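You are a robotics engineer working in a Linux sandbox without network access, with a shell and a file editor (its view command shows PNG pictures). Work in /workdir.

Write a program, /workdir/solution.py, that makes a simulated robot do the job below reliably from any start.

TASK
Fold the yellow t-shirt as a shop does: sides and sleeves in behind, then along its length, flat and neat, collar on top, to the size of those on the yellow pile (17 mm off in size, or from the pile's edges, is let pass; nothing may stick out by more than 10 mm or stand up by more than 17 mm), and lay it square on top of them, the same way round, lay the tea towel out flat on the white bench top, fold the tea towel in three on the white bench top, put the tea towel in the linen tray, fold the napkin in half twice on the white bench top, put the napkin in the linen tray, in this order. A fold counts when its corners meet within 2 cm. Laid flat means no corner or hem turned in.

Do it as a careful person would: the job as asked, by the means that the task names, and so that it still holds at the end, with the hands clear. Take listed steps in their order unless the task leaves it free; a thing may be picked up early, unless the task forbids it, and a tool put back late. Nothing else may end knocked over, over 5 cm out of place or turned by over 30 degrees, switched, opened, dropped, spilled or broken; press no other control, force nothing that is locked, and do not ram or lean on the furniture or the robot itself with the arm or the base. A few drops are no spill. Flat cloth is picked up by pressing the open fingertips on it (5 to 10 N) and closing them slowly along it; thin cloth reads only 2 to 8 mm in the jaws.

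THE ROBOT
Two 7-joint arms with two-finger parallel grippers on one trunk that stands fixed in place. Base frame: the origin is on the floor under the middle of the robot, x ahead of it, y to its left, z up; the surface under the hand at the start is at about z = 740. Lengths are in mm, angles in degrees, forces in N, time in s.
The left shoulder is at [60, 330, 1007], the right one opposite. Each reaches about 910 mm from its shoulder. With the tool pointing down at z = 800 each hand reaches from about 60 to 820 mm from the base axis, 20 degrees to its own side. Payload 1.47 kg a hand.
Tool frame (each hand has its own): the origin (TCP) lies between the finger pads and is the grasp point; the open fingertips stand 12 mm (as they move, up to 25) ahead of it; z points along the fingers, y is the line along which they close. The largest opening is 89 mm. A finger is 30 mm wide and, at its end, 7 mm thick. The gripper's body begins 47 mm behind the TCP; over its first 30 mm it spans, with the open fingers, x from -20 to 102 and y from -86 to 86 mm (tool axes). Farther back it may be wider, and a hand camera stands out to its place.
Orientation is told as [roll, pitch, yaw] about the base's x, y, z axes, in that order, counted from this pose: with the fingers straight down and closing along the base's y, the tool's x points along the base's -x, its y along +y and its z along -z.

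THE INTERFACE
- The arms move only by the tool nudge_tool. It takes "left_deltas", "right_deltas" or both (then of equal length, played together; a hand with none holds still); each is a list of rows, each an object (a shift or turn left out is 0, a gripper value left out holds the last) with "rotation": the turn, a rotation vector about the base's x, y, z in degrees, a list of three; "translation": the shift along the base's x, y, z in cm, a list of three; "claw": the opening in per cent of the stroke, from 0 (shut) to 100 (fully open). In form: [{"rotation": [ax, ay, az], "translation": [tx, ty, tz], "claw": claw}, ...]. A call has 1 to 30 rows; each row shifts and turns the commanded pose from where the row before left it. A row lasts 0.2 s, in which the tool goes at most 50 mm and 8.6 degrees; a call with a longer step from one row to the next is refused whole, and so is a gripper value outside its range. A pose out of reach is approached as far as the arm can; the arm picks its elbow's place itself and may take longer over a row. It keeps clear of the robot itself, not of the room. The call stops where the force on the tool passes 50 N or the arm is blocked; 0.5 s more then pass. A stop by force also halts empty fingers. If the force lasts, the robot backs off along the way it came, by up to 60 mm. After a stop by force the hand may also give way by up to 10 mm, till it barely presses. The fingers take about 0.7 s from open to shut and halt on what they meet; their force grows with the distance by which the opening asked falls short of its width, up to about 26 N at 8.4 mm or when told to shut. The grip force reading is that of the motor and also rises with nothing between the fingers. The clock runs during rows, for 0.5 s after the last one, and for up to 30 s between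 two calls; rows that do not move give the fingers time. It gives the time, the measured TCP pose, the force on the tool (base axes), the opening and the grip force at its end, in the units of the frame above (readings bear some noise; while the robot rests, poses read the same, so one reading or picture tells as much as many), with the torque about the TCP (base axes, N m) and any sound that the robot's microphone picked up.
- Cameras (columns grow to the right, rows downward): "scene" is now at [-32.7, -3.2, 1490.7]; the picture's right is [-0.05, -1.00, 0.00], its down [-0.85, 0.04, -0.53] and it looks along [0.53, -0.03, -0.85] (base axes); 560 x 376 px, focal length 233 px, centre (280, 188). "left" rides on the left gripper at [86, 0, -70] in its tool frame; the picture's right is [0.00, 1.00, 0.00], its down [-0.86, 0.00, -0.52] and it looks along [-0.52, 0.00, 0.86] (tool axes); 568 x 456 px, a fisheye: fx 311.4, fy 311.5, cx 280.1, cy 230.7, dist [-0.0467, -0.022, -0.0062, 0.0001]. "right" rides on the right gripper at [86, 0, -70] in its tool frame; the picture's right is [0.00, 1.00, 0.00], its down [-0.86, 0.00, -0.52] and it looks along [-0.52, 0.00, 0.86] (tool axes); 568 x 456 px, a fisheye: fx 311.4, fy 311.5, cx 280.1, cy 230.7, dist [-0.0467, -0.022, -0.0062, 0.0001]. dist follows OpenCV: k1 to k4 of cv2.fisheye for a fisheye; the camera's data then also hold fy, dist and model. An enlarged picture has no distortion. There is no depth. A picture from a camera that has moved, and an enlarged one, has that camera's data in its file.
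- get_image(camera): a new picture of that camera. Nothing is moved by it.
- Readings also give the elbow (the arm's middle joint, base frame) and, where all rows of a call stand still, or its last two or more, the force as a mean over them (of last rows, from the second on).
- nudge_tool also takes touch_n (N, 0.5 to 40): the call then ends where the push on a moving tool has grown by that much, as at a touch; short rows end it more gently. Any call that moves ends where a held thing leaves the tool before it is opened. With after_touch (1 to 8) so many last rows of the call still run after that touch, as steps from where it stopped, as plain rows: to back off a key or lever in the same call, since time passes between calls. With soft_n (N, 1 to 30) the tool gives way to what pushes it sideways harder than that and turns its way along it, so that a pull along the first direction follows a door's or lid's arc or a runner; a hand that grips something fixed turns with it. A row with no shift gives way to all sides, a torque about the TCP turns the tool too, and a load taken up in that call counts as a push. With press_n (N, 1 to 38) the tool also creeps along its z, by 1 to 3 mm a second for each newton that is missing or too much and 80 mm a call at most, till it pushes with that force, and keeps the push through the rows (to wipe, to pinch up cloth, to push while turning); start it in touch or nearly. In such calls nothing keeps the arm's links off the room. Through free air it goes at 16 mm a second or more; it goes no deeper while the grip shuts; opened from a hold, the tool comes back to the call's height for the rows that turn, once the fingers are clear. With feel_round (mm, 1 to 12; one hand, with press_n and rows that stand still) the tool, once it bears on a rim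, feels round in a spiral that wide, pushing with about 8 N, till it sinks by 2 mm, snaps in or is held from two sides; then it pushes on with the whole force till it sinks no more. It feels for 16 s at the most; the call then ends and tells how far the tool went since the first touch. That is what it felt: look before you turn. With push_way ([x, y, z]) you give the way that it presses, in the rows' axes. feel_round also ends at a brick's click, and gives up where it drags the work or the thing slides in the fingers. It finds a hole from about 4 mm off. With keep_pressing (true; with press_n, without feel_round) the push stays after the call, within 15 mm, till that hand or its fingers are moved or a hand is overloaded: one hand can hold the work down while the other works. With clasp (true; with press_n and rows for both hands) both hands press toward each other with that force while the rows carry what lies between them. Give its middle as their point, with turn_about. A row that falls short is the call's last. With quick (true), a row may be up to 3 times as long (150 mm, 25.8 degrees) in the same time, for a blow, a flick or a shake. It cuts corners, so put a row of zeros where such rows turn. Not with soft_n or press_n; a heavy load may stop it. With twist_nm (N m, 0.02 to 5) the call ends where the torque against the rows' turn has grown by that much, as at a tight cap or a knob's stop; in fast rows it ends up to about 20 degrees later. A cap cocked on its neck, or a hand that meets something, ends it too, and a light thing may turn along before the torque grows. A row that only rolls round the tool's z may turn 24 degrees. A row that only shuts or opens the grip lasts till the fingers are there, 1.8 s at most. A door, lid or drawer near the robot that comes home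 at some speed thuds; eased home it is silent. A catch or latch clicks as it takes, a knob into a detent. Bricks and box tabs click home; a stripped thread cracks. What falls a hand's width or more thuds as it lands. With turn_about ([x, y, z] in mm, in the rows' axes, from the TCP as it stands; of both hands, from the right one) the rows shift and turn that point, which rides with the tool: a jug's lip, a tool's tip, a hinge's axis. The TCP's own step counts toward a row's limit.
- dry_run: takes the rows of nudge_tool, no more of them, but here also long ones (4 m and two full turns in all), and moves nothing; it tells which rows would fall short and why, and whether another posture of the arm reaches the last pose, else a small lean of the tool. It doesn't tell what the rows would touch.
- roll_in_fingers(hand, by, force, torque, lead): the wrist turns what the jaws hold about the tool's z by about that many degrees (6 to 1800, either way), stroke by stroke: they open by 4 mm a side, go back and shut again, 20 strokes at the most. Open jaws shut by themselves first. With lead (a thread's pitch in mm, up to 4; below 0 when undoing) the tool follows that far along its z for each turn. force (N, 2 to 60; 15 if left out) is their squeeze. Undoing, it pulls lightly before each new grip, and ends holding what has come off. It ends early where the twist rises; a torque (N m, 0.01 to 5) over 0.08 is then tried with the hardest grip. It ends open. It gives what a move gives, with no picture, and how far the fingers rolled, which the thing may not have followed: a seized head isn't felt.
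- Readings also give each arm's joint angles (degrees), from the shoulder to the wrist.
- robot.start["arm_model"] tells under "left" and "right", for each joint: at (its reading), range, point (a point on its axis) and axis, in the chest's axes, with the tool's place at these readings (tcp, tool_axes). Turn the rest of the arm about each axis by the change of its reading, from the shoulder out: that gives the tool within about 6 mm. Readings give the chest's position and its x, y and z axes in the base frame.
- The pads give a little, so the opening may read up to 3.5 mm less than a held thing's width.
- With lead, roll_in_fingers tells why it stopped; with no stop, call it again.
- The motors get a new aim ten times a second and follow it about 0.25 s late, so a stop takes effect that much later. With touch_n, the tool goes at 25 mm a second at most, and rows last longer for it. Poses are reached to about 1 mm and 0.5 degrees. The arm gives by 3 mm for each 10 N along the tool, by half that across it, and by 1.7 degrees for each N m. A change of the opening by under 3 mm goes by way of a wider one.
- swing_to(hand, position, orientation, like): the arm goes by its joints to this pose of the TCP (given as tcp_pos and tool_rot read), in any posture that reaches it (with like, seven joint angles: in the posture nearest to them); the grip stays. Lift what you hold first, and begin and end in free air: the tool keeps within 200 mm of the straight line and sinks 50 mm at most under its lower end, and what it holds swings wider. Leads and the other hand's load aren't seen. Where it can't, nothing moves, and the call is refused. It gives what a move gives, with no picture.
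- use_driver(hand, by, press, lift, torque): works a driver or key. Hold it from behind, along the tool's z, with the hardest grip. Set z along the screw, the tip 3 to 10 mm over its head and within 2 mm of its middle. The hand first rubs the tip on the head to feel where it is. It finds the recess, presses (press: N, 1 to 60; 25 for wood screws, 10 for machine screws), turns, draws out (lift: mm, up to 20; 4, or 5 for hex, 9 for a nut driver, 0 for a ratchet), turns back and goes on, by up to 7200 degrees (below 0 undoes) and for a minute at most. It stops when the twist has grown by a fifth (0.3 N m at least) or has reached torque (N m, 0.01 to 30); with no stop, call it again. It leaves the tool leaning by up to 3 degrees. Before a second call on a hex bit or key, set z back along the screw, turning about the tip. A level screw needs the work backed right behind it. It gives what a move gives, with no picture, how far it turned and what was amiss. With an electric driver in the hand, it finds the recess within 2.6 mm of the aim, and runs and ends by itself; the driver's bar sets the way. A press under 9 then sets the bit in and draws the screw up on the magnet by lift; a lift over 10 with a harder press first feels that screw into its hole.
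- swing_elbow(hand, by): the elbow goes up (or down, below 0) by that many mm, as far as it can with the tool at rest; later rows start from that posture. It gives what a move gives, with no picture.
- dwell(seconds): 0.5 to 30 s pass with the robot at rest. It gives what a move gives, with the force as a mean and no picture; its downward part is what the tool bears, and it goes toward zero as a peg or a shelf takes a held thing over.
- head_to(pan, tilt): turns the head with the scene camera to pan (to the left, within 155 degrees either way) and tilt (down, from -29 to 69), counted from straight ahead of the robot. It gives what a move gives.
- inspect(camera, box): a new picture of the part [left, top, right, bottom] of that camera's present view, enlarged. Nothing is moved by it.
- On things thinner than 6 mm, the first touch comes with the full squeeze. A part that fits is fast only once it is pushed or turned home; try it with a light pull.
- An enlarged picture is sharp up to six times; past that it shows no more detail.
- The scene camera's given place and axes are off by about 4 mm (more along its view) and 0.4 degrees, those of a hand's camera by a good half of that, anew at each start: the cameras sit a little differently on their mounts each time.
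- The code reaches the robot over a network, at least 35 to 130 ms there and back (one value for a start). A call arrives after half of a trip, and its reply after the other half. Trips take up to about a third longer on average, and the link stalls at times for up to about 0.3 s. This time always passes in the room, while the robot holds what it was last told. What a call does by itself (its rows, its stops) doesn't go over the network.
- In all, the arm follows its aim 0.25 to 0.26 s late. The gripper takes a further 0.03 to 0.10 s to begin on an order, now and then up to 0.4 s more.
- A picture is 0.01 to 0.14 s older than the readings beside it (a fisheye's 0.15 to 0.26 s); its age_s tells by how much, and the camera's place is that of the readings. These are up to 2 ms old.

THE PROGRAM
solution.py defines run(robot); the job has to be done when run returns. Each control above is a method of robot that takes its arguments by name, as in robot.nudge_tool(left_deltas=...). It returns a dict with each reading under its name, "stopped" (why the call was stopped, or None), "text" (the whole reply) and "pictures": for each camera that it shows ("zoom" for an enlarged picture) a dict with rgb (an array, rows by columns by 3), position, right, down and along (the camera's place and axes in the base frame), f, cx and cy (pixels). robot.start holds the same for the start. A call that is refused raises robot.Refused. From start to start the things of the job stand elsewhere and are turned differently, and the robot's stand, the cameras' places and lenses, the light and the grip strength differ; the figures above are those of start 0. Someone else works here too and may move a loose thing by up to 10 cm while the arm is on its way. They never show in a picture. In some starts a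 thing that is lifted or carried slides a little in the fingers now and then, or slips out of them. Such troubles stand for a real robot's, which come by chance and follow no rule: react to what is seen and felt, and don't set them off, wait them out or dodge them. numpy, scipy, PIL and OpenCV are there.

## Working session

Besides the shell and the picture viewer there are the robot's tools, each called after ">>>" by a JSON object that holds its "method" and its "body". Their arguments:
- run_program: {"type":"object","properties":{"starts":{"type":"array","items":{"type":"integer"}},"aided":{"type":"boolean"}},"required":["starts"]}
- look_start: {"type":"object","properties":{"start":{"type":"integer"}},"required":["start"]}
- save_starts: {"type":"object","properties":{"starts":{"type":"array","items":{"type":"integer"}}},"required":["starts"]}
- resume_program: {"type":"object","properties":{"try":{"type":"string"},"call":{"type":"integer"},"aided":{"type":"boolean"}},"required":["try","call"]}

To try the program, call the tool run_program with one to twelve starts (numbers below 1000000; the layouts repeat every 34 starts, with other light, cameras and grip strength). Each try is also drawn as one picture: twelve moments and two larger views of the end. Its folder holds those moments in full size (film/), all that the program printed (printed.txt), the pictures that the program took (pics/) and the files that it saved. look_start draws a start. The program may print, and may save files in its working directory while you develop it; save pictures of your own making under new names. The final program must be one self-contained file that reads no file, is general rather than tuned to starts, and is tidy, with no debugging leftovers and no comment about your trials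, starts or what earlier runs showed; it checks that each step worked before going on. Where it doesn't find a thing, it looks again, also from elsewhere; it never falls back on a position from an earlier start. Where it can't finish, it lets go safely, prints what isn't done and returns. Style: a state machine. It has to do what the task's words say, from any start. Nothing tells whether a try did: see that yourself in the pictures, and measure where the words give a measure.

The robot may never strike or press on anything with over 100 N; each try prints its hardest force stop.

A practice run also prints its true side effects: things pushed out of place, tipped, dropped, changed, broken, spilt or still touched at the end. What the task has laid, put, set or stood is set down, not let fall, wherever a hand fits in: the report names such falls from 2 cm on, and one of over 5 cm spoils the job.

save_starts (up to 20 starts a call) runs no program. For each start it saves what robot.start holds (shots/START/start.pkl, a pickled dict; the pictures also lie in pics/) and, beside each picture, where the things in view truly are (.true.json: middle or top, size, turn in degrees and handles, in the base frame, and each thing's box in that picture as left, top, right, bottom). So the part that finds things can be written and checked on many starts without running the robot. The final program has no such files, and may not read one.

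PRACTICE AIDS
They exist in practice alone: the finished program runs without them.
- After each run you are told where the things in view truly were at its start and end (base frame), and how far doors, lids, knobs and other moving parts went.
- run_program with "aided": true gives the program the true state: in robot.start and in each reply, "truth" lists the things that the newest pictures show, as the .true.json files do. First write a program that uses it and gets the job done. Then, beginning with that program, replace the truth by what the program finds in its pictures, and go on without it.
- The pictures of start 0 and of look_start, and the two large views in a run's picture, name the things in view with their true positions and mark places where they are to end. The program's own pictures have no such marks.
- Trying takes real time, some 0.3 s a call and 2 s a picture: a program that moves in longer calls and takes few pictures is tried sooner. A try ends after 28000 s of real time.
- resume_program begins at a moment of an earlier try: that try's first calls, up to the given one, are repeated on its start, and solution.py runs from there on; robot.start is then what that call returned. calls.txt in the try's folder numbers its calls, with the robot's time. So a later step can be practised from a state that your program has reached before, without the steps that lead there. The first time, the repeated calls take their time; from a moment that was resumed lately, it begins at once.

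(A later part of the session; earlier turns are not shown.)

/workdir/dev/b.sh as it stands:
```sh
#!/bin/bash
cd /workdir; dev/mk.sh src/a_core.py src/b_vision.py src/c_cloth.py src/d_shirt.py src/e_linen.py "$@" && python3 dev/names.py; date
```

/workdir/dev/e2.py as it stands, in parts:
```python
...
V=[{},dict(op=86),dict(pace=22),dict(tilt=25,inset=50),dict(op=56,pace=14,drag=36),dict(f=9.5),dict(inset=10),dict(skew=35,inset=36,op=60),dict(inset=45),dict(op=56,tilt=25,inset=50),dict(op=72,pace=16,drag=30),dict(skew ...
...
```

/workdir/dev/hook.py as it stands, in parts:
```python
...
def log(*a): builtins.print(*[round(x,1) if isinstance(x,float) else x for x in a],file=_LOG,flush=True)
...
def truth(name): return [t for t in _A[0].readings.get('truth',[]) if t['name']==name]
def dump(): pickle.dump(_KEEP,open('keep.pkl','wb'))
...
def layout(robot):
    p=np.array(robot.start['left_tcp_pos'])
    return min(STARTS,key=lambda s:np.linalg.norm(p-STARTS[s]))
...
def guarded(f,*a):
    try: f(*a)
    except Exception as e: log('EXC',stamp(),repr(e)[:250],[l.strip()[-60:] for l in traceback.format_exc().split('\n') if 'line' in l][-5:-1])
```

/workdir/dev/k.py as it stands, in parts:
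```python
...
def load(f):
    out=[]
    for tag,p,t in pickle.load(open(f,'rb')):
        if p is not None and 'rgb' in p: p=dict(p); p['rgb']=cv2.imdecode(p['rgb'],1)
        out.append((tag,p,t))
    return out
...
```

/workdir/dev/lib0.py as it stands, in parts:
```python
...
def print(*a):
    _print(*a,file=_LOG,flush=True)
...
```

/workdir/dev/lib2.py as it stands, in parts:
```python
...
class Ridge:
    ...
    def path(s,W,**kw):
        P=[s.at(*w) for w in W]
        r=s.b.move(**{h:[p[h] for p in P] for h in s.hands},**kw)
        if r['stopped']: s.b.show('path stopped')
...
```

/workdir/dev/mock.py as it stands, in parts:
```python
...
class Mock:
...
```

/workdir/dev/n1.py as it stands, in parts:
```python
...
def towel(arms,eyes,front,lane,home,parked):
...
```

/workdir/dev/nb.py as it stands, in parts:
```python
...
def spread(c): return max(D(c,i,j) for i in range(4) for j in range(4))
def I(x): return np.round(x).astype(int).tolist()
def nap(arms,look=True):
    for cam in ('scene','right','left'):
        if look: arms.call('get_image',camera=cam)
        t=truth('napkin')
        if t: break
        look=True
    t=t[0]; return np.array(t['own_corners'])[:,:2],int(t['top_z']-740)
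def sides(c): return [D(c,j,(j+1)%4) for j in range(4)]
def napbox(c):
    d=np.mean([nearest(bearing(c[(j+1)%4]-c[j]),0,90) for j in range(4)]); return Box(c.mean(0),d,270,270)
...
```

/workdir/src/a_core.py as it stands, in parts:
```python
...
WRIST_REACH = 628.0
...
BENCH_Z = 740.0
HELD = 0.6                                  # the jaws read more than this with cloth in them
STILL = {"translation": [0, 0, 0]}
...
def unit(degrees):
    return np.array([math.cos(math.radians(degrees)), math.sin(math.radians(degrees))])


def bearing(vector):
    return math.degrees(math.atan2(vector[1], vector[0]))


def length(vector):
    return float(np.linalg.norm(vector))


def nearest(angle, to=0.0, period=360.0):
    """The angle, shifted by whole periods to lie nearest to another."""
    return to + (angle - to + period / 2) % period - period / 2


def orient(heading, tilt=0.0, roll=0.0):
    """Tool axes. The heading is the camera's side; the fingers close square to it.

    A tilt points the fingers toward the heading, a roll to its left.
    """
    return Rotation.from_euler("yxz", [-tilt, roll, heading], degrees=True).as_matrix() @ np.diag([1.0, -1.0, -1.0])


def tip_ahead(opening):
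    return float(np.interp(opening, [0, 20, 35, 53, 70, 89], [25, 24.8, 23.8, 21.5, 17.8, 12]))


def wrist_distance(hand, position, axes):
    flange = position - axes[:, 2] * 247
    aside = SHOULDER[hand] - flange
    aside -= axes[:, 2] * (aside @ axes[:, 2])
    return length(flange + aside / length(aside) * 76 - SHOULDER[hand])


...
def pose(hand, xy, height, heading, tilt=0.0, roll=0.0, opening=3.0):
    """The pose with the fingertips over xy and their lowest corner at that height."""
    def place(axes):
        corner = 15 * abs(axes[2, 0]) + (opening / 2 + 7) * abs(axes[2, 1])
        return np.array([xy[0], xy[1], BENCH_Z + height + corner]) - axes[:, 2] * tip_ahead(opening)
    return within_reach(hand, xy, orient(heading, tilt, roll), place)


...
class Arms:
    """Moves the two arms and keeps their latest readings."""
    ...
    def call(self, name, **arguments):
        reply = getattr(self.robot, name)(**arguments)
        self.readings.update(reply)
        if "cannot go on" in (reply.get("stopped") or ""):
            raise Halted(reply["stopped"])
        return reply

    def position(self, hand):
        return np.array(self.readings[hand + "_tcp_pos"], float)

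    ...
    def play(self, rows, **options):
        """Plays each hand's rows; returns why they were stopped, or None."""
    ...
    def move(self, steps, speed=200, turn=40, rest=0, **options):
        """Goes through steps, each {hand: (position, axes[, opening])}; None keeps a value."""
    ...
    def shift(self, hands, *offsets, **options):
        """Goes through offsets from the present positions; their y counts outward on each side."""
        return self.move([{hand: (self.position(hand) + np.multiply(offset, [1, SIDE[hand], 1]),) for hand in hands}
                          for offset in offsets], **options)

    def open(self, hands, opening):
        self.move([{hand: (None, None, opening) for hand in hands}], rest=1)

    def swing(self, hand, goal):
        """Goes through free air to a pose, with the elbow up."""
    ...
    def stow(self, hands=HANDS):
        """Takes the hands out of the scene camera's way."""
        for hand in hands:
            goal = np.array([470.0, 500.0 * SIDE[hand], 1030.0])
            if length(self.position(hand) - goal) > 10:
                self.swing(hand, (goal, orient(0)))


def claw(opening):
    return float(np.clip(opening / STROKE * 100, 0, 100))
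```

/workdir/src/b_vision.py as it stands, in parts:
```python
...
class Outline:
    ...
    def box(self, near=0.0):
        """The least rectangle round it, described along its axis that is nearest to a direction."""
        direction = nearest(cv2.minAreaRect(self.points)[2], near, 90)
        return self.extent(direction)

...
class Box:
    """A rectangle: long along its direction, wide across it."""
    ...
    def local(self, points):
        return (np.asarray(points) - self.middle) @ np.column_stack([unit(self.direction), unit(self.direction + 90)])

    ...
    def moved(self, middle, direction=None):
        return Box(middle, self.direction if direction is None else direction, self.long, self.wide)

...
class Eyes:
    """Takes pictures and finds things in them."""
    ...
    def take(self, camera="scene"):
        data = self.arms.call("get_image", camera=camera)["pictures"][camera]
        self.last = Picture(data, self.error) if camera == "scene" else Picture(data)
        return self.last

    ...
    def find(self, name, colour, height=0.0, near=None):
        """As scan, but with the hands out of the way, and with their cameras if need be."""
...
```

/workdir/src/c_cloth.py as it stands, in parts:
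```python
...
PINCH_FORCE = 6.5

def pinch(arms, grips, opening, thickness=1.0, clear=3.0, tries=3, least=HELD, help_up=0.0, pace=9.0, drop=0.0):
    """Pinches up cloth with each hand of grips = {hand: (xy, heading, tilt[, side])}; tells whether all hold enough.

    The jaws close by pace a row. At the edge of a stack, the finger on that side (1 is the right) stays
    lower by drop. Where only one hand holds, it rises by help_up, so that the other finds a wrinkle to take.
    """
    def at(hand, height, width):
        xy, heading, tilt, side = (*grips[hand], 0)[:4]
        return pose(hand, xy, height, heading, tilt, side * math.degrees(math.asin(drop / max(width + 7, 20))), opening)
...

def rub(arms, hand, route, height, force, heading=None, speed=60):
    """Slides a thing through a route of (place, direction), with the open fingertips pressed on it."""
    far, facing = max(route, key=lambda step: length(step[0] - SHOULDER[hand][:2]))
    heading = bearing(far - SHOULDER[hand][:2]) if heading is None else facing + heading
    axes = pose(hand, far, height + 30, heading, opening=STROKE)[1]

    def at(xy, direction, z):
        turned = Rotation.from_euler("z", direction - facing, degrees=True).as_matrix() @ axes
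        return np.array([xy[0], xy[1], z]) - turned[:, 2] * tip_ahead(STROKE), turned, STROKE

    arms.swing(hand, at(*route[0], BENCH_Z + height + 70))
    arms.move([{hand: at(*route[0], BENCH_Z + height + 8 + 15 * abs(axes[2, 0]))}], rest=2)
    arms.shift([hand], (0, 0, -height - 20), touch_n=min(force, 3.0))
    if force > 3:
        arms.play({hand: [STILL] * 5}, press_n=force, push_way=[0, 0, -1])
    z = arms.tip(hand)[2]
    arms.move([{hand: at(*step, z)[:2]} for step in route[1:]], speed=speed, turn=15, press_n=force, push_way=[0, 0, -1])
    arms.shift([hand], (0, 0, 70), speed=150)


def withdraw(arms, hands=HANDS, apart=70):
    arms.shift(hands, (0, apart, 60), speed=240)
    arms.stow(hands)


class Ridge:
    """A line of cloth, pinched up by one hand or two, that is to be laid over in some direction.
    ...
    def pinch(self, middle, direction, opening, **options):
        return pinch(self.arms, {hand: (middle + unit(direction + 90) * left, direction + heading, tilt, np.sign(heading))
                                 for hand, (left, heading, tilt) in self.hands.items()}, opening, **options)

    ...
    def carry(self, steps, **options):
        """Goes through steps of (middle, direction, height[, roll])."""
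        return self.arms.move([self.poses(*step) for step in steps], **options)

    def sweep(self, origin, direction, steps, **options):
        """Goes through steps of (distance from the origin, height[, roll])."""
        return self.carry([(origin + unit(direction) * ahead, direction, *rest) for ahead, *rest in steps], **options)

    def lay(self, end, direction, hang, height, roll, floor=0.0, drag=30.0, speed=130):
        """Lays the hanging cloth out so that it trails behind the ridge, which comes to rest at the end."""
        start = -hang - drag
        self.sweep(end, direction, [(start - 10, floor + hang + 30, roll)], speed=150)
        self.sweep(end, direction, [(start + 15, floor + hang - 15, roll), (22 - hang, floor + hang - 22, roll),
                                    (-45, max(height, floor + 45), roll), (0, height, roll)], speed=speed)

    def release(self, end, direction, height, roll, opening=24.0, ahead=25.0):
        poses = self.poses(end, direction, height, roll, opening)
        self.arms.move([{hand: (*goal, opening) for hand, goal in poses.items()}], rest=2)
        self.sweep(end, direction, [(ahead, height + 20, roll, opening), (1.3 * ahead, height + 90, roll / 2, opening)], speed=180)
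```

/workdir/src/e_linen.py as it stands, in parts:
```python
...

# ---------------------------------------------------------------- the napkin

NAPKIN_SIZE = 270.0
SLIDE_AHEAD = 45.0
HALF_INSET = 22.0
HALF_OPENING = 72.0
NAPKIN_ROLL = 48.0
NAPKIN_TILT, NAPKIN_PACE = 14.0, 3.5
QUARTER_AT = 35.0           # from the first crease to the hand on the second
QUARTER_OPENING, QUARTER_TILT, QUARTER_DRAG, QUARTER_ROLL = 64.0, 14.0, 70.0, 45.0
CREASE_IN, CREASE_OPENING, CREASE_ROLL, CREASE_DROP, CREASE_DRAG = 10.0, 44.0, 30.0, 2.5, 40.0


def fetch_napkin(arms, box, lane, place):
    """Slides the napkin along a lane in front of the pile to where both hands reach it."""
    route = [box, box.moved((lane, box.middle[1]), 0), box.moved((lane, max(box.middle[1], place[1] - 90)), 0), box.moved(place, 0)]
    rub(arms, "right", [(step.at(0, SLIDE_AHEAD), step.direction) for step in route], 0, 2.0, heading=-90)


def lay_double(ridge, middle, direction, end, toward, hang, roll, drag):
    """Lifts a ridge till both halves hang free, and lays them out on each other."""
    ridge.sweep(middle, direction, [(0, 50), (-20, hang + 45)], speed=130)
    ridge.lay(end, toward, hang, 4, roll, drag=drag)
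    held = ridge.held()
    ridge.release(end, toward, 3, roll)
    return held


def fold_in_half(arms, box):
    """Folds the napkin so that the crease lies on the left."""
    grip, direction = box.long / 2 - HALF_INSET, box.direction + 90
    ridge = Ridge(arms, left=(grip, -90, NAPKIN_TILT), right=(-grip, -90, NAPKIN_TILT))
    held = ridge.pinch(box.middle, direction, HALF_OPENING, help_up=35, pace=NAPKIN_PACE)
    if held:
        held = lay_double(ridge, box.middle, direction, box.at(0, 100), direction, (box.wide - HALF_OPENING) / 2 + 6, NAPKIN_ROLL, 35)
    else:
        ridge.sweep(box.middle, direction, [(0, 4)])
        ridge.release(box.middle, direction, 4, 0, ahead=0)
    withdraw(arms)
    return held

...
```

```bash
cd /workdir; cp -r src keep/src_r29; python3 - <<'E'
import re
p='src/c_cloth.py'; s=open(p).read()
a=s.index('def pinch('); b=s.index('def rub(')
s=s[:a]+'''def pinch(arms, grips, opening, thickness=1.0, clear=3.0, tries=3, help_up=0.0, pace=9.0, drop=0.0, shove=0.0):
    """Pinches up cloth with each hand of grips = {hand: (xy, heading, tilt[, side])}; tells whether all hold it.

    The jaws close by pace a row. At the edge of a stack, the finger on that side (1 is the right) stays lower
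    by drop, and with a shove of 1 it does all the closing. Where only one hand holds, it rises by help_up,
    so that the other finds a wrinkle to take.
    """
    def at(hand, height, width):
        xy, heading, tilt, side = (*grips[hand], 0)[:4]
        return pose(hand, xy + unit(heading + 90) * side * shove * (opening - width) / 2, height, heading, tilt,
                    side * math.degrees(math.asin(drop / max(width + 7, 20))), opening)

    def above(height):
        return {hand: (*at(hand, height, opening), opening) for hand in grips}

    def closing(hand):
        widths = np.linspace(opening, 5 + 0.6 * thickness, max(1, round((opening - 4) / pace)) + 1)
        poses = [at(hand, 0, width) for width in widths]
        return [{"translation": [*(after[0] - before[0])[:2] / 10, -0.01], "claw": claw(width),
                 "rotation": Rotation.from_matrix(after[1] @ before[1].T).as_rotvec(degrees=True).tolist()}
                for before, after, width in zip(poses, poses[1:], widths[1:])]

    for hand, goal in above(70).items():
        if length(arms.position(hand) - goal[0]) > 120:
            arms.swing(hand, goal)
    for attempt in range(tries):
        arms.move([above(35 if attempt else 70)], rest=2)
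        arms.move([above(thickness + clear)], speed=130, rest=2)
        arms.play({hand: [STILL] * (6 + int(clear // 3)) + closing(hand) + [{"translation": [0, 0, -0.01]}] for hand in grips},
                  press_n=PINCH_FORCE)
        arms.play({hand: [STILL, {"claw": 0}, STILL] for hand in grips}, press_n=2.5)
        holding = [hand for hand in grips if arms.opening(hand) >= HELD]
        grips = {hand: grip for hand, grip in grips.items() if hand not in holding}
        if not grips:
            return True
        arms.move([{hand: (arms.position(hand) + [0, 0, 6], None, 22) for hand in grips}], rest=1)
        if holding and help_up and attempt < tries - 1:
            arms.shift(holding, (0, 0, help_up), speed=100)
            help_up, opening = 0, min(opening, 44)
    return False


'''+s[b:]
open(p,'w').write(s)
p='src/e_linen.py'; s=open(p).read()
a=s.index('# ---------------------------------------------------------------- the napkin')
open(p,'w').write(s[:a].rstrip()+'\n')
open('src/f_napkin.py','w').write('''# ---------------------------------------------------------------- the napkin

NAPKIN_SIZE = 270.0
SLIDE_AHEAD = 85.0
HALF_INSET = 22.0
HALF_OPENING = 72.0
HALF_ROLL, HALF_DRAG, HALF_BIAS = 48.0, 35.0, 0.0
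QUARTER_TILTS, QUARTER_INSETS = (-30.0, -10.0), (25.0, 22.0)
QUARTER_OPENING, QUARTER_LIFT, QUARTER_DRAG, QUARTER_ROLL, QUARTER_BIAS = 56.0, 28.0, 50.0, 45.0, 0.0
CREASE_IN, CREASE_OPENING, CREASE_ROLL, CREASE_DROP, CREASE_DRAG, CREASE_SHOVE = 24.0, 40.0, 30.0, 3.0, 30.0, 1.0


def out_of_reach(box):
    """How far the napkin has to go to the left for the left hand to stand upright on its hem."""
    axes = orient(box.direction - 90)
    tips = np.r_[box.at(0, box.wide / 2 - HALF_INSET), BENCH_Z] - axes[:, 2] * tip_ahead(0)
    return next(left for left in range(0, 600, 5) if wrist_distance("left", tips + [0, left, 0], axes) <= WRIST_REACH)


def slide_napkin(arms, box, left):
    rub(arms, "right", [(step.at(0, SLIDE_AHEAD), step.direction) for step in (box, box.moved(box.middle + [0, left]))],
        0, 2.0, heading=-90)


def fold_in_half(arms, box, end):
    """Lifts the napkin by its middle line and lays it down double, with the crease on the left at the end."""
    grip, hang = box.wide / 2 - HALF_INSET, (box.long - HALF_OPENING) / 2 + 6
    ridge, middle = Ridge(arms, left=(grip, -90, 0), right=(-grip, -90, 0)), box.at(HALF_BIAS)
    held = ridge.pinch(middle, box.direction, HALF_OPENING, help_up=45)
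    if held:
        ridge.carry([(middle, box.direction, 50), (middle + [0, 20], box.direction, hang + 100),
                     ((middle + end) / 2, 45, hang + 110), (end - [0, hang + HALF_DRAG], 90, hang + 70)], speed=160)
        ridge.lay(end, 90, hang, 4, HALF_ROLL, drag=HALF_DRAG)
        held = ridge.held()
        ridge.release(end, 90, 3, HALF_ROLL)
    else:
        ridge.sweep(middle, box.direction, [(0, 4)])
        ridge.release(middle, box.direction, 4, 0, ahead=0)
    withdraw(arms)
    return held


def fold_in_quarters(arms, box):
    """Folds the halved napkin across, so that the second crease lies on the far side.

    The left hand lifts the first crease a little, so that both layers arch up for the right hand.
    """
    middle, hang = box.at(QUARTER_BIAS), (box.long - QUARTER_OPENING) / 2 + 6
    left, right = (box.wide / 2 - QUARTER_INSETS[0], 90, QUARTER_TILTS[0]), (QUARTER_INSETS[1] - box.wide / 2, -90, QUARTER_TILTS[1])
    ridge = Ridge(arms, left=left, right=right)
    arms.swing("right", Ridge(arms, right=(right[0] - 90, *right[1:])).poses(middle, box.direction, 80)["right"])
    held = Ridge(arms, left=left).pinch(middle, box.direction, QUARTER_OPENING, thickness=2, clear=8)
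    if held:
        arms.shift(["left"], (0, 0, QUARTER_LIFT), speed=100)
        held = Ridge(arms, right=right).pinch(middle, box.direction, QUARTER_OPENING, thickness=2, clear=5)
    if held:
        end = box.at(30)
        ridge.sweep(middle, box.direction, [(0, 50), (-20, hang + 45)], speed=130)
        ridge.lay(end, box.direction, hang, 6, QUARTER_ROLL, drag=QUARTER_DRAG)
        held = ridge.held()
        ridge.release(end, box.direction, 5, QUARTER_ROLL)
    else:
        ridge.sweep(middle, box.direction, [(0, 4)])
        ridge.release(middle, box.direction, 4, 0, ahead=0)
    withdraw(arms)
    return held


def carry_napkin(arms, box, tray, floor=12.0):
    """Takes the folded napkin by its second crease, which holds all layers, and lays it on the towel."""
    spot, hang = box.at(box.long / 2 - CREASE_IN + CREASE_OPENING / 2), box.long - CREASE_IN + 8
    ridge = Ridge(arms, left=(0, 90, 0))
    held = ridge.pinch(spot, box.direction, CREASE_OPENING, thickness=2, clear=14, pace=4.5, drop=CREASE_DROP, shove=CREASE_SHOVE)
    if held:
        end = tray.at(hang / 2 + 5)
        ridge.sweep(spot, box.direction, [(-20, 50), (-50, hang + 70)], speed=130)
        ridge.lay(end, tray.direction, hang, floor + 7, CREASE_ROLL, floor=floor, drag=CREASE_DRAG, speed=100)
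        held = ridge.held()
        ridge.release(end, tray.direction, floor + 6, CREASE_ROLL, ahead=15)
    else:
        ridge.release(spot, box.direction, 5, 0, ahead=0)
    withdraw(arms, ["left"])
    return held
''')
E
sed -i 's#src/e_linen.py#src/e_linen.py src/f_napkin.py#' dev/b.sh
cat > dev/e3.py <<'E'
def dumpshirt(arms):
    arms.call('head_to',pan=0,tilt=58); arms.call('get_image',camera='scene')
    s=truth('yellow t-shirt')[0]; c=s['centre']; front=s['own_corners'][0][0]-30
    arms.stow(['right'])
    pinch(arms,{'left':(np.array([c[0]+20,c[1]]),0,0)},40,thickness=3)
    arms.move([{'left':([c[0],c[1],1100],)},{'left':([780,c[1]+130,1080],orient(0,40))},{'left':([900,c[1]+160,850],)}],speed=240); arms.open(['left'],60)
    arms.move([{'left':([640,400,1000],orient(0))}],speed=240)
    return front
def rel(c,b):
    l=b.local(c)-[-b.long/2,-b.wide/2]; return I(l)
def job(arms):
    eyes=Eyes(arms); front=dumpshirt(arms); x=max(front+160,400)
    TAG[0]='nap'; arms.stow(); eyes.take(); c,_=nap(arms,False); b=napbox(c); s=out_of_reach(b)
    if s>15: slide_napkin(arms,b,s+5); c,_=nap(arms); b=napbox(c); log(' slid',s,sides(c))
    if not fold_in_half(arms,b,np.array([x,40.])): return log(' half failed')
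    def see(tag,h):
        TAG[0]=tag; o=eyes.find('napkin','pink',h); c,top=nap(arms,False); return o,c,top
    o,c,top=see('half',2); b=o.sides(o.box()); b=b.moved(b.middle+b.local(c)[:,0].mean()*unit(b.direction)+(c.mean(0)[1]-b.at(0,-b.wide/2)[1]-2)*unit(90))
    log(' half',b,I(b.local(c)),'top',top)
    if not fold_in_quarters(arms,b): return log(' quarter failed')
    o,c,top=see('quart',4); b=o.sides(o.box()); log(' quart',b,'SPREAD',spread(c),rel(c,b),'top',top)
    ok=carry_napkin(arms,b,Box(b.middle+[120,0],0,210,350),0)
    o,c,top=see('tray',4); b=o.sides(o.box()); log(' tray',b,'SPREAD',spread(c),rel(c,b),'top',top)
def run(robot):
    L=layout(robot); V=VARIANTS[L]; globals().update(V); log('L',L,' '.join(f"{k.lower().replace('opening','op').replace('quarter','q').replace('crease','c')}={v}" for k,v in V.items()))
    guarded(job,Arms(robot)); dump()
E
cat > dev/var.py <<'E'
A=dict(QUARTER_TILTS=(-22,-22),QUARTER_INSETS=(25,27)); C=dict(QUARTER_TILTS=(-42,0),QUARTER_INSETS=(24,19))
VARIANTS={0:dict(),
 2:dict(A,CREASE_IN=18,CREASE_OPENING=34),
 3:dict(C,CREASE_SHOVE=0),
 5:dict(QUARTER_LIFT=15,CREASE_IN=32,CREASE_OPENING=48),
 8:dict(A,QUARTER_LIFT=42,CREASE_ROLL=10),
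 10:dict(C,QUARTER_LIFT=42,CREASE_IN=32,CREASE_OPENING=48,CREASE_SHOVE=0),
 11:dict(QUARTER_OPENING=42,CREASE_DROP=4.5),
 12:dict(A,QUARTER_OPENING=42,CREASE_DRAG=60),
 15:dict(C,QUARTER_OPENING=70,CREASE_IN=18,CREASE_OPENING=34,CREASE_DROP=4.5),
 17:dict(QUARTER_DRAG=85,CREASE_DROP=1.5),
 26:dict(A,QUARTER_ROLL=25,CREASE_IN=32,CREASE_OPENING=48,CREASE_DROP=4.5),
 29:dict(C,QUARTER_OPENING=42,QUARTER_LIFT=20,CREASE_ROLL=45)}
E
dev/b.sh dev/hook.py dev/nb.py dev/e3.py dev/var.py
cat > dev/t8.py <<'E'
import sys,pickle; sys.path.insert(0,'/workdir/dev')
from mock import Mock
exec(''.join(open(f'/workdir/src/{n}.py').read() for n in('a_core','b_vision','c_cloth','d_shirt','e_linen','f_napkin')))
T=pickle.load(open('/workdir/dev/truth34.pkl','rb'))
for L in range(34):
    m=Mock(globals()); a=Arms(m); front=T[L]['white bench top']['top'][0]-370; x=max(front+160,400)
    c=np.array(T[L]['napkin']['own_corners'])[:,:2]; b=Box(c.mean(0),np.mean([nearest(bearing(c[(j+1)%4]-c[j]),0,90) for j in range(4)]),270,270)
    s=out_of_reach(b)
    if s>15: slide_napkin(a,b,s+5); b=b.moved(b.middle+[0,s+5])
    fold_in_half(a,b,np.array([x,40.])); fold_in_quarters(a,Box((x,-10),0,270,110)); carry_napkin(a,Box((x-20,-10),0,110,110),Box((x+270,60),0,210,350))
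print(m.clock)
E
python3 dev/t8.py | sort | uniq -c | tail
```

```text
built
undefined fetch_napkin in prepare
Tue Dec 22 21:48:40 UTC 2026
      1 94.80000000000038
```

>>> {"method": "run_program", "body": {"starts": [0,2,3,5,8,10,11,12,15,17,26,29], "aided": true}}

```text
start 0: the program ran to its end; ended at 86 s after 36 calls; force stops 0; side effects: none; picture: runs/030_start0/film.png
truly, at the start (base frame, mm): yellow t-shirt middle [456.0, 120.0, 742.0], its own corners (two of the hem, then the upper outer ends) [[225.0, 287.0, 742.0], [225.0, -46.0, 742.0], [571.0, -132.0, 743.0], [571.0, 372.0, 743.0]], the middle of its top edge [659.0, 120.0, 742.0], 100% lying open; tea towel middle [357.0, 483.0, 758.0], its own corners [[300.0, 550.0, 741.0], [388.0, 618.0, 752.0], [407.0, 367.0, 741.0], [280.0, 355.0, 741.0]], 28% lying open; white bench top top [565.0, 120.0, 740.0], turned 90.0 degrees; tray top [602.0, 702.0, 745.0], turned -95.0 degrees; napkin middle [387.0, -344.0, 740.0], its own corners [[219.0, -254.0, 740.0], [298.0, -513.0, 740.0], [555.0, -432.0, 740.0], [478.0, -177.0, 740.0]], 100% lying open; linen tray middle [602.0, 702.0, 755.0], turned -95.0 degrees; folded yellow t-shirt middle [632.0, -317.0, 771.0], turned -88.0 degrees; folded yellow t-shirt middle [637.0, -310.0, 750.0], turned -91.0 degrees
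truly, at the end (base frame, mm): yellow t-shirt middle [881.0, 277.0, 773.0], its own corners (two of the hem, then the upper outer ends) [[795.0, 297.0, 742.0], [795.0, 272.0, 742.0], [900.0, 202.0, 741.0], [836.0, 308.0, 741.0]], the middle of its top edge [902.0, 352.0, 750.0], 18% lying open; tea towel middle [357.0, 483.0, 758.0], its own corners [[300.0, 550.0, 741.0], [388.0, 618.0, 752.0], [407.0, 367.0, 741.0], [280.0, 355.0, 741.0]], 28% lying open; white bench top top [565.0, 120.0, 740.0], turned 90.0 degrees; tray top [602.0, 702.0, 745.0], turned -95.0 degrees; napkin middle [386.0, -343.0, 741.0], its own corners [[306.0, -222.0, 740.0], [366.0, -479.0, 740.0], [454.0, -463.0, 741.0], [407.0, -207.0, 740.0]], 38% lying open; folded yellow t-shirt middle [633.0, -316.0, 771.0], turned -88.0 degrees; linen tray middle [602.0, 702.0, 755.0], turned -95.0 degrees; folded yellow t-shirt middle [638.0, -310.0, 750.0], turned -91.0 degrees

start 2: the program ran to its end; ended at 87 s after 36 calls; force stops 0; side effects: none; picture: runs/030_start2/film.png
truly, at the start (base frame, mm): yellow t-shirt middle [456.0, 70.0, 742.0], its own corners (two of the hem, then the upper outer ends) [[224.0, 237.0, 742.0], [225.0, -96.0, 742.0], [571.0, -182.0, 743.0], [571.0, 323.0, 743.0]], the middle of its top edge [659.0, 70.0, 742.0], 100% lying open; tea towel middle [357.0, 433.0, 758.0], its own corners [[300.0, 500.0, 741.0], [387.0, 568.0, 752.0], [407.0, 317.0, 741.0], [280.0, 305.0, 741.0]], 28% lying open; white bench top top [565.0, 70.0, 740.0], turned 90.0 degrees; tray top [704.0, 574.0, 745.0], turned -97.0 degrees; napkin middle [363.0, -372.0, 740.0], its own corners [[196.0, -280.0, 740.0], [271.0, -539.0, 740.0], [530.0, -464.0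, 740.0], [455.0, -205.0, 740.0]], 100% lying open; linen tray middle [704.0, 574.0, 755.0], turned -97.0 degrees; folded yellow t-shirt middle [754.0, -271.0, 771.0], turned -101.0 degrees; folded yellow t-shirt middle [761.0, -266.0, 750.0], turned -104.0 degrees
truly, at the end (base frame, mm): yellow t-shirt middle [870.0, 216.0, 775.0], its own corners (two of the hem, then the upper outer ends) [[805.0, 236.0, 742.0], [815.0, 178.0, 742.0], [839.0, 164.0, 741.0], [837.0, 292.0, 741.0]], the middle of its top edge [889.0, 152.0, 770.0], 17% lying open; tea towel middle [357.0, 433.0, 758.0], its own corners [[300.0, 500.0, 741.0], [387.0, 568.0, 752.0], [407.0, 317.0, 741.0], [280.0, 305.0, 741.0]], 28% lying open; white bench top top [565.0, 70.0, 740.0], turned 90.0 degrees; tray top [704.0, 574.0, 745.0], turned -97.0 degrees; napkin middle [361.0, -363.0, 742.0], its own corners [[297.0, -243.0, 742.0], [357.0, -499.0, 740.0], [438.0, -478.0, 740.0], [363.0, -225.0, 740.0]], 32% lying open; linen tray middle [704.0, 574.0, 755.0], turned -97.0 degrees; folded yellow t-shirt middle [754.0, -271.0, 771.0], turned -101.0 degrees

start 3: the program ran to its end; ended at 146 s after 69 calls; force stops 0; side effects: none; picture: runs/030_start3/film.png
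truly, at the start (base frame, mm): yellow t-shirt middle [456.0, 20.0, 742.0], its own corners (two of the hem, then the upper outer ends) [[224.0, 187.0, 742.0], [225.0, -146.0, 742.0], [571.0, -232.0, 743.0], [571.0, 273.0, 743.0]], the middle of its top edge [659.0, 20.0, 742.0], 100% lying open; tea towel middle [357.0, 383.0, 758.0], its own corners [[300.0, 450.0, 741.0], [387.0, 518.0, 752.0], [407.0, 267.0, 741.0], [280.0, 255.0, 741.0]], 28% lying open; white bench top top [565.0, 20.0, 740.0], turned 90.0 degrees; tray top [746.0, 478.0, 745.0], turned 84.0 degrees; napkin middle [367.0, -411.0, 740.0], its own corners [[239.0, -269.0, 740.0], [226.0, -539.0, 740.0], [495.0, -552.0, 740.0], [509.0, -283.0, 740.0]], 100% lying open; folded yellow t-shirt middle [645.0, -354.0, 771.0], turned -90.0 degrees; folded yellow t-shirt middle [651.0, -348.0, 750.0], turned -93.0 degrees
truly, at the end (base frame, mm): yellow t-shirt middle [881.0, 172.0, 774.0], its own corners (two of the hem, then the upper outer ends) [[800.0, 186.0, 742.0], [816.0, 135.0, 741.0], [837.0, 111.0, 741.0], [859.0, 224.0, 741.0]], the middle of its top edge [876.0, 115.0, 779.0], 16% lying open; tea towel middle [357.0, 383.0, 758.0], its own corners [[300.0, 450.0, 741.0], [387.0, 518.0, 752.0], [407.0, 267.0, 741.0], [280.0, 255.0, 741.0]], 28% lying open; white bench top top [565.0, 20.0, 740.0], turned 90.0 degrees; tray top [746.0, 478.0, 745.0], turned 84.0 degrees; napkin middle [540.0, 22.0, 747.0], its own corners [[513.0, -36.0, 760.0], [499.0, -16.0, 740.0], [488.0, -12.0, 744.0], [490.0, -5.0, 757.0]], 12% lying open; folded yellow t-shirt middle [645.0, -354.0, 771.0], turned -90.0 degrees; folded yellow t-shirt middle [651.0, -348.0, 750.0], turned -93.0 degrees; linen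 tray middle [746.0, 478.0, 755.0], turned 84.0 degrees

start 5: the program ran to its end; ended at 101 s after 36 calls; force stops 0; side effects: none; picture: runs/030_start5/film.png
truly, at the start (base frame, mm): yellow t-shirt middle [456.0, 20.0, 742.0], its own corners (two of the hem, then the upper outer ends) [[224.0, 187.0, 742.0], [225.0, -146.0, 742.0], [571.0, -232.0, 743.0], [571.0, 273.0, 743.0]], the middle of its top edge [659.0, 20.0, 742.0], 100% lying open; tea towel middle [357.0, 383.0, 758.0], its own corners [[300.0, 450.0, 741.0], [387.0, 518.0, 752.0], [407.0, 267.0, 741.0], [280.0, 255.0, 741.0]], 28% lying open; white bench top top [565.0, 20.0, 740.0], turned 90.0 degrees; tray top [640.0, 499.0, 745.0], turned 96.0 degrees; napkin middle [375.0, -413.0, 740.0], its own corners [[243.0, -275.0, 740.0], [238.0, -545.0, 740.0], [508.0, -550.0, 740.0], [513.0, -280.0, 740.0]], 100% lying open; linen tray middle [640.0, 499.0, 755.0], turned 96.0 degrees; folded yellow t-shirt middle [794.0, -233.0, 771.0], turned -95.0 degrees
truly, at the end (base frame, mm): yellow t-shirt middle [878.0, 158.0, 772.0], its own corners (two of the hem, then the upper outer ends) [[794.0, 169.0, 742.0], [789.0, 115.0, 741.0], [848.0, 119.0, 741.0], [836.0, 229.0, 741.0]], the middle of its top edge [928.0, 84.0, 751.0], 18% lying open; tea towel middle [357.0, 383.0, 758.0], its own corners [[300.0, 450.0, 741.0], [387.0, 518.0, 752.0], [407.0, 267.0, 741.0], [280.0, 255.0, 741.0]], 28% lying open; white bench top top [565.0, 20.0, 740.0], turned 90.0 degrees; tray top [640.0, 499.0, 745.0], turned 96.0 degrees; napkin middle [382.0, -411.0, 740.0], its own corners [[340.0, -277.0, 740.0], [322.0, -533.0, 740.0], [410.0, -549.0, 740.0], [473.0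, -301.0, 740.0]], 44% lying open; linen tray middle [640.0, 499.0, 755.0], turned 96.0 degrees

start 8: the program ran to its end; ended at 151 s after 69 calls; force stops 0; side effects: none; picture: runs/030_start8/film.png
truly, at the start (base frame, mm): yellow t-shirt middle [456.0, 20.0, 742.0], its own corners (two of the hem, then the upper outer ends) [[225.0, 187.0, 742.0], [225.0, -146.0, 742.0], [571.0, -232.0, 743.0], [571.0, 272.0, 743.0]], the middle of its top edge [659.0, 20.0, 742.0], 100% lying open; tea towel middle [357.0, 383.0, 758.0], its own corners [[300.0, 450.0, 741.0], [388.0, 518.0, 752.0], [407.0, 267.0, 741.0], [280.0, 255.0, 741.0]], 28% lying open; white bench top top [565.0, 20.0, 740.0], turned 90.0 degrees; tray top [697.0, 553.0, 745.0], turned 104.0 degrees; napkin middle [368.0, -408.0, 740.0], its own corners [[250.0, -258.0, 740.0], [218.0, -526.0, 740.0], [486.0, -558.0, 740.0], [518.0, -290.0, 740.0]], 100% lying open; folded yellow t-shirt middle [650.0, -355.0, 771.0], turned -87.0 degrees; folded yellow t-shirt middle [656.0, -348.0, 750.0], turned -89.0 degrees
truly, at the end (base frame, mm): yellow t-shirt middle [878.0, 162.0, 775.0], its own corners (two of the hem, then the upper outer ends) [[801.0, 180.0, 741.0], [818.0, 133.0, 741.0], [839.0, 110.0, 741.0], [852.0, 231.0, 741.0]], the middle of its top edge [923.0, 79.0, 766.0], 17% lying open; tea towel middle [357.0, 383.0, 758.0], its own corners [[300.0, 450.0, 741.0], [388.0, 518.0, 752.0], [407.0, 267.0, 741.0], [280.0, 255.0, 741.0]], 28% lying open; white bench top top [565.0, 20.0, 740.0], turned 90.0 degrees; tray top [697.0, 553.0, 745.0], turned 104.0 degrees; napkin middle [554.0, 10.0, 749.0], its own corners [[531.0, -49.0, 756.0], [523.0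, -22.0, 740.0], [516.0, -50.0, 755.0], [520.0, -30.0, 776.0]], 10% lying open; folded yellow t-shirt middle [650.0, -355.0, 771.0], turned -87.0 degrees; linen tray middle [697.0, 553.0, 755.0], turned 104.0 degrees; folded yellow t-shirt middle [656.0, -348.0, 750.0], turned -89.0 degrees

start 10: the program ran to its end; ended at 90 s after 36 calls; force stops 0; side effects: none; picture: runs/030_start10/film.png
truly, at the start (base frame, mm): yellow t-shirt middle [456.0, 70.0, 742.0], its own corners (two of the hem, then the upper outer ends) [[224.0, 237.0, 742.0], [225.0, -96.0, 742.0], [571.0, -182.0, 743.0], [571.0, 323.0, 743.0]], the middle of its top edge [659.0, 70.0, 742.0], 100% lying open; tea towel middle [357.0, 433.0, 758.0], its own corners [[300.0, 500.0, 741.0], [387.0, 568.0, 752.0], [407.0, 317.0, 741.0], [280.0, 305.0, 741.0]], 28% lying open; white bench top top [565.0, 70.0, 740.0], turned 90.0 degrees; tray top [679.0, 525.0, 745.0], turned -21.0 degrees; napkin middle [334.0, -362.0, 740.0], its own corners [[187.0, -241.0, 740.0], [213.0, -509.0, 740.0], [482.0, -483.0, 740.0], [455.0, -214.0, 740.0]], 100% lying open; linen tray middle [679.0, 525.0, 755.0], turned -21.0 degrees
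truly, at the end (base frame, mm): yellow t-shirt middle [874.0, 213.0, 773.0], its own corners (two of the hem, then the upper outer ends) [[801.0, 244.0, 742.0], [791.0, 171.0, 742.0], [860.0, 134.0, 741.0], [856.0, 256.0, 741.0]], the middle of its top edge [894.0, 278.0, 759.0], 18% lying open; tea towel middle [357.0, 433.0, 758.0], its own corners [[300.0, 500.0, 741.0], [387.0, 568.0, 752.0], [407.0, 317.0, 741.0], [280.0, 305.0, 741.0]], 28% lying open; white bench top top [565.0, 70.0, 740.0], turned 90.0 degrees; tray top [679.0, 525.0, 745.0], turned -21.0 degrees; napkin middle [333.0, -359.0, 740.0], its own corners [[279.0, -227.0, 740.0], [288.0, -488.0, 740.0], [389.0, -487.0, 740.0], [375.0, -228.0, 740.0]], 39% lying open; linen tray middle [679.0, 525.0, 755.0], turned -21.0 degrees; folded yellow t-shirt middle [709.0, -313.0, 771.0], turned -80.0 degrees; folded yellow t-shirt middle [713.0, -306.0, 750.0], turned -82.0 degrees

start 11: the program ran to its end; ended at 37 s after 20 calls; force stops 0; side effects: none; picture: runs/030_start11/film.png
truly, at the start (base frame, mm): yellow t-shirt middle [456.0, -30.0, 742.0], its own corners (two of the hem, then the upper outer ends) [[225.0, 137.0, 742.0], [225.0, -196.0, 742.0], [571.0, -282.0, 743.0], [571.0, 222.0, 743.0]], the middle of its top edge [659.0, -30.0, 742.0], 100% lying open; tea towel middle [357.0, 333.0, 758.0], its own corners [[300.0, 400.0, 741.0], [388.0, 468.0, 752.0], [407.0, 217.0, 741.0], [280.0, 205.0, 741.0]], 28% lying open; white bench top top [565.0, -30.0, 740.0], turned 90.0 degrees; tray top [565.0, 643.0, 745.0], turned -8.0 degrees; napkin middle [386.0, -473.0, 740.0], its own corners [[256.0, -333.0, 740.0], [246.0, -603.0, 740.0], [516.0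, -613.0, 740.0], [526.0, -343.0, 740.0]], 100% lying open
truly, at the end (base frame, mm): yellow t-shirt middle [883.0, 129.0, 773.0], its own corners (two of the hem, then the upper outer ends) [[802.0, 134.0, 742.0], [813.0, 87.0, 741.0], [846.0, 82.0, 741.0], [882.0, 163.0, 741.0]], the middle of its top edge [947.0, 138.0, 753.0], 19% lying open; tea towel middle [357.0, 333.0, 758.0], its own corners [[300.0, 400.0, 741.0], [388.0, 468.0, 752.0], [407.0, 217.0, 741.0], [280.0, 205.0, 741.0]], 28% lying open; white bench top top [565.0, -30.0, 740.0], turned 90.0 degrees; tray top [565.0, 643.0, 745.0], turned -8.0 degrees; napkin middle [386.0, -397.0, 740.0], its own corners [[255.0, -259.0, 740.0], [248.0, -529.0, 740.0], [518.0, -536.0, 740.0], [525.0, -266.0, 740.0]], 100% lying open; linen tray middle [565.0, 643.0, 755.0], turned -8.0 degrees; folded yellow t-shirt middle [692.0, -431.0, 771.0], turned -92.0 degrees; folded yellow t-shirt middle [698.0, -425.0, 750.0], turned -95.0 degrees

start 12: the program ran to its end; ended at 96 s after 37 calls; force stops 0; side effects: none; picture: runs/030_start12/film.png
truly, at the start (base frame, mm): yellow t-shirt middle [456.0, 70.0, 742.0], its own corners (two of the hem, then the upper outer ends) [[224.0, 237.0, 742.0], [225.0, -96.0, 742.0], [571.0, -182.0, 743.0], [571.0, 323.0, 743.0]], the middle of its top edge [659.0, 70.0, 742.0], 100% lying open; tea towel middle [357.0, 433.0, 758.0], its own corners [[300.0, 500.0, 741.0], [387.0, 568.0, 752.0], [407.0, 317.0, 741.0], [280.0, 305.0, 741.0]], 28% lying open; white bench top top [565.0, 70.0, 740.0], turned 90.0 degrees; tray top [727.0, 635.0, 745.0], turned -5.0 degrees; napkin middle [365.0, -383.0, 740.0], its own corners [[220.0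, -259.0, 740.0], [241.0, -528.0, 740.0], [510.0, -507.0, 740.0], [489.0, -238.0, 740.0]], 100% lying open; folded yellow t-shirt middle [730.0, -322.0, 771.0], turned -56.0 degrees; linen tray middle [727.0, 635.0, 755.0], turned -5.0 degrees; folded yellow t-shirt middle [731.0, -314.0, 750.0], turned -59.0 degrees
truly, at the end (base frame, mm): yellow t-shirt middle [878.0, 215.0, 773.0], its own corners (two of the hem, then the upper outer ends) [[801.0, 229.0, 742.0], [811.0, 183.0, 741.0], [836.0, 166.0, 741.0], [858.0, 281.0, 741.0]], the middle of its top edge [897.0, 144.0, 764.0], 17% lying open; tea towel middle [357.0, 433.0, 758.0], its own corners [[300.0, 500.0, 741.0], [387.0, 568.0, 752.0], [407.0, 317.0, 741.0], [280.0, 305.0, 741.0]], 28% lying open; white bench top top [565.0, 70.0, 740.0], turned 90.0 degrees; tray top [727.0, 635.0, 745.0], turned -5.0 degrees; napkin middle [365.0, -375.0, 741.0], its own corners [[286.0, -246.0, 740.0], [306.0, -510.0, 740.0], [446.0, -503.0, 740.0], [425.0, -237.0, 740.0]], 55% lying open; linen tray middle [727.0, 635.0, 755.0], turned -5.0 degrees; folded yellow t-shirt middle [730.0, -322.0, 771.0], turned -56.0 degrees; folded yellow t-shirt middle [731.0, -314.0, 750.0], turned -59.0 degrees

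start 15: the program ran to its end; ended at 34 s after 20 calls; force stops 0; side effects: none; picture: runs/030_start15/film.png
truly, at the start (base frame, mm): yellow t-shirt middle [456.0, 20.0, 742.0], its own corners (two of the hem, then the upper outer ends) [[225.0, 187.0, 742.0], [225.0, -146.0, 742.0], [571.0, -232.0, 743.0], [571.0, 272.0, 743.0]], the middle of its top edge [659.0, 20.0, 742.0], 100% lying open; tea towel middle [357.0, 383.0, 758.0], its own corners [[300.0, 450.0, 741.0], [388.0, 518.0, 752.0], [407.0, 267.0, 741.0], [280.0, 255.0, 741.0]], 28% lying open; white bench top top [565.0, 20.0, 740.0], turned 90.0 degrees; tray top [649.0, 594.0, 745.0], turned -178.0 degrees; napkin middle [399.0, -421.0, 740.0], its own corners [[250.0, -301.0, 740.0], [279.0, -570.0, 740.0], [548.0, -541.0, 740.0], [519.0, -272.0, 740.0]], 100% lying open; linen tray middle [649.0, 594.0, 755.0], turned -178.0 degrees
truly, at the end (base frame, mm): yellow t-shirt middle [872.0, 166.0, 771.0], its own corners (two of the hem, then the upper outer ends) [[791.0, 171.0, 742.0], [767.0, 122.0, 742.0], [867.0, 88.0, 741.0], [855.0, 193.0, 741.0]], the middle of its top edge [894.0, 222.0, 745.0], 19% lying open; tea towel middle [357.0, 383.0, 758.0], its own corners [[300.0, 450.0, 741.0], [388.0, 518.0, 752.0], [407.0, 267.0, 741.0], [280.0, 255.0, 741.0]], 28% lying open; white bench top top [565.0, 20.0, 740.0], turned 90.0 degrees; tray top [649.0, 594.0, 745.0], turned -178.0 degrees; napkin middle [399.0, -397.0, 740.0], its own corners [[251.0, -277.0, 740.0], [280.0, -546.0, 740.0], [548.0, -515.0, 740.0], [519.0, -253.0, 740.0]], 100% lying open; linen tray middle [649.0, 594.0, 755.0], turned -178.0 degrees; folded yellow t-shirt middle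 [772.0, -306.0, 771.0], turned -62.0 degrees; folded yellow t-shirt middle [774.0, -298.0, 750.0], turned -65.0 degrees

start 17: the program ran to its end; ended at 84 s after 36 calls; force stops 0; side effects: none; picture: runs/030_start17/film.png
truly, at the start (base frame, mm): yellow t-shirt middle [456.0, 20.0, 742.0], its own corners (two of the hem, then the upper outer ends) [[225.0, 187.0, 742.0], [225.0, -146.0, 742.0], [571.0, -232.0, 743.0], [571.0, 272.0, 743.0]], the middle of its top edge [659.0, 20.0, 742.0], 100% lying open; tea towel middle [357.0, 383.0, 758.0], its own corners [[300.0, 450.0, 741.0], [388.0, 518.0, 752.0], [407.0, 267.0, 741.0], [280.0, 255.0, 741.0]], 28% lying open; white bench top top [565.0, 20.0, 740.0], turned 90.0 degrees; tray top [673.0, 612.0, 745.0], turned -136.0 degrees; napkin middle [384.0, -412.0, 740.0], its own corners [[242.0, -284.0, 740.0], [256.0, -554.0, 740.0], [526.0, -540.0, 740.0], [512.0, -270.0, 740.0]], 100% lying open; linen tray middle [673.0, 612.0, 755.0], turned -136.0 degrees
truly, at the end (base frame, mm): yellow t-shirt middle [881.0, 161.0, 775.0], its own corners (two of the hem, then the upper outer ends) [[801.0, 158.0, 742.0], [787.0, 112.0, 742.0], [860.0, 135.0, 741.0], [866.0, 207.0, 741.0]], the middle of its top edge [936.0, 96.0, 764.0], 17% lying open; tea towel middle [357.0, 383.0, 758.0], its own corners [[300.0, 450.0, 741.0], [388.0, 518.0, 752.0], [407.0, 267.0, 741.0], [280.0, 255.0, 741.0]], 28% lying open; white bench top top [565.0, 20.0, 740.0], turned 90.0 degrees; tray top [673.0, 612.0, 745.0], turned -136.0 degrees; napkin middle [394.0, -410.0, 740.0], its own corners [[336.0, -276.0, 740.0], [336.0, -540.0, 740.0], [447.0, -545.0, 740.0], [459.0, -285.0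, 740.0]], 47% lying open; linen tray middle [673.0, 612.0, 755.0], turned -136.0 degrees; folded yellow t-shirt middle [755.0, -325.0, 771.0], turned -59.0 degrees; folded yellow t-shirt middle [756.0, -316.0, 750.0], turned -61.0 degrees

start 26: the program ran to its end; ended at 36 s after 20 calls; force stops 0; side effects: none; picture: runs/030_start26/film.png
truly, at the start (base frame, mm): yellow t-shirt middle [506.0, 20.0, 742.0], its own corners (two of the hem, then the upper outer ends) [[274.0, 187.0, 742.0], [275.0, -146.0, 742.0], [621.0, -232.0, 743.0], [621.0, 273.0, 743.0]], the middle of its top edge [709.0, 20.0, 742.0], 100% lying open; tea towel middle [407.0, 383.0, 758.0], its own corners [[350.0, 450.0, 741.0], [437.0, 518.0, 752.0], [457.0, 267.0, 741.0], [330.0, 255.0, 741.0]], 28% lying open; white bench top top [615.0, 20.0, 740.0], turned 90.0 degrees; tray top [775.0, 597.0, 745.0], turned -149.0 degrees; napkin middle [414.0, -415.0, 740.0], its own corners [[288.0, -271.0, 740.0], [271.0, -541.0, 740.0], [540.0, -558.0, 740.0], [558.0, -289.0, 740.0]], 100% lying open
truly, at the end (base frame, mm): yellow t-shirt middle [886.0, 168.0, 770.0], its own corners (two of the hem, then the upper outer ends) [[800.0, 197.0, 742.0], [788.0, 130.0, 742.0], [866.0, 91.0, 741.0], [845.0, 210.0, 741.0]], the middle of its top edge [938.0, 249.0, 748.0], 21% lying open; tea towel middle [407.0, 383.0, 758.0], its own corners [[350.0, 450.0, 741.0], [437.0, 518.0, 752.0], [457.0, 267.0, 741.0], [330.0, 255.0, 741.0]], 28% lying open; white bench top top [615.0, 20.0, 740.0], turned 90.0 degrees; tray top [775.0, 597.0, 745.0], turned -149.0 degrees; napkin middle [414.0, -381.0, 740.0], its own corners [[288.0, -237.0, 740.0], [271.0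, -507.0, 740.0], [540.0, -524.0, 740.0], [557.0, -255.0, 740.0]], 100% lying open; folded yellow t-shirt middle [696.0, -411.0, 771.0], turned -75.0 degrees; folded yellow t-shirt middle [700.0, -404.0, 750.0], turned -78.0 degrees; linen tray middle [775.0, 597.0, 755.0], turned -149.0 degrees

start 29: the program ran to its end; ended at 153 s after 69 calls; force stops 0; side effects: none; picture: runs/030_start29/film.png
truly, at the start (base frame, mm): yellow t-shirt middle [456.0, 70.0, 742.0], its own corners (two of the hem, then the upper outer ends) [[225.0, 237.0, 742.0], [225.0, -96.0, 742.0], [571.0, -182.0, 743.0], [571.0, 322.0, 743.0]], the middle of its top edge [659.0, 70.0, 742.0], 100% lying open; tea towel middle [357.0, 433.0, 758.0], its own corners [[300.0, 500.0, 741.0], [388.0, 568.0, 752.0], [407.0, 317.0, 741.0], [280.0, 305.0, 741.0]], 28% lying open; white bench top top [565.0, 70.0, 740.0], turned 90.0 degrees; tray top [774.0, 616.0, 745.0], turned -75.0 degrees; napkin middle [385.0, -369.0, 740.0], its own corners [[231.0, -256.0, 740.0], [272.0, -523.0, 740.0], [539.0, -482.0, 740.0], [498.0, -215.0, 740.0]], 100% lying open; folded yellow t-shirt middle [653.0, -318.0, 771.0], turned -84.0 degrees; folded yellow t-shirt middle [658.0, -311.0, 750.0], turned -87.0 degrees; linen tray middle [774.0, 616.0, 755.0], turned -75.0 degrees
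truly, at the end (base frame, mm): yellow t-shirt middle [873.0, 215.0, 774.0], its own corners (two of the hem, then the upper outer ends) [[798.0, 236.0, 742.0], [790.0, 162.0, 741.0], [843.0, 165.0, 741.0], [846.0, 285.0, 741.0]], the middle of its top edge [903.0, 136.0, 765.0], 19% lying open; tea towel middle [357.0, 433.0, 758.0], its own corners [[300.0, 500.0, 741.0], [388.0, 568.0, 752.0], [407.0, 317.0, 741.0], [280.0, 305.0, 741.0]], 28% lying open; white bench top top [565.0, 70.0, 740.0], turned 90.0 degrees; tray top [774.0, 616.0, 745.0], turned -75.0 degrees; napkin middle [534.0, 26.0, 748.0], its own corners [[497.0, -38.0, 741.0], [545.0, 19.0, 740.0], [473.0, -13.0, 747.0], [479.0, 24.0, 775.0]], 13% lying open; folded yellow t-shirt middle [653.0, -318.0, 771.0], turned -84.0 degrees; folded yellow t-shirt middle [658.0, -311.0, 750.0], turned -87.0 degrees; linen tray middle [774.0, 616.0, 755.0], turned -75.0 degrees
```

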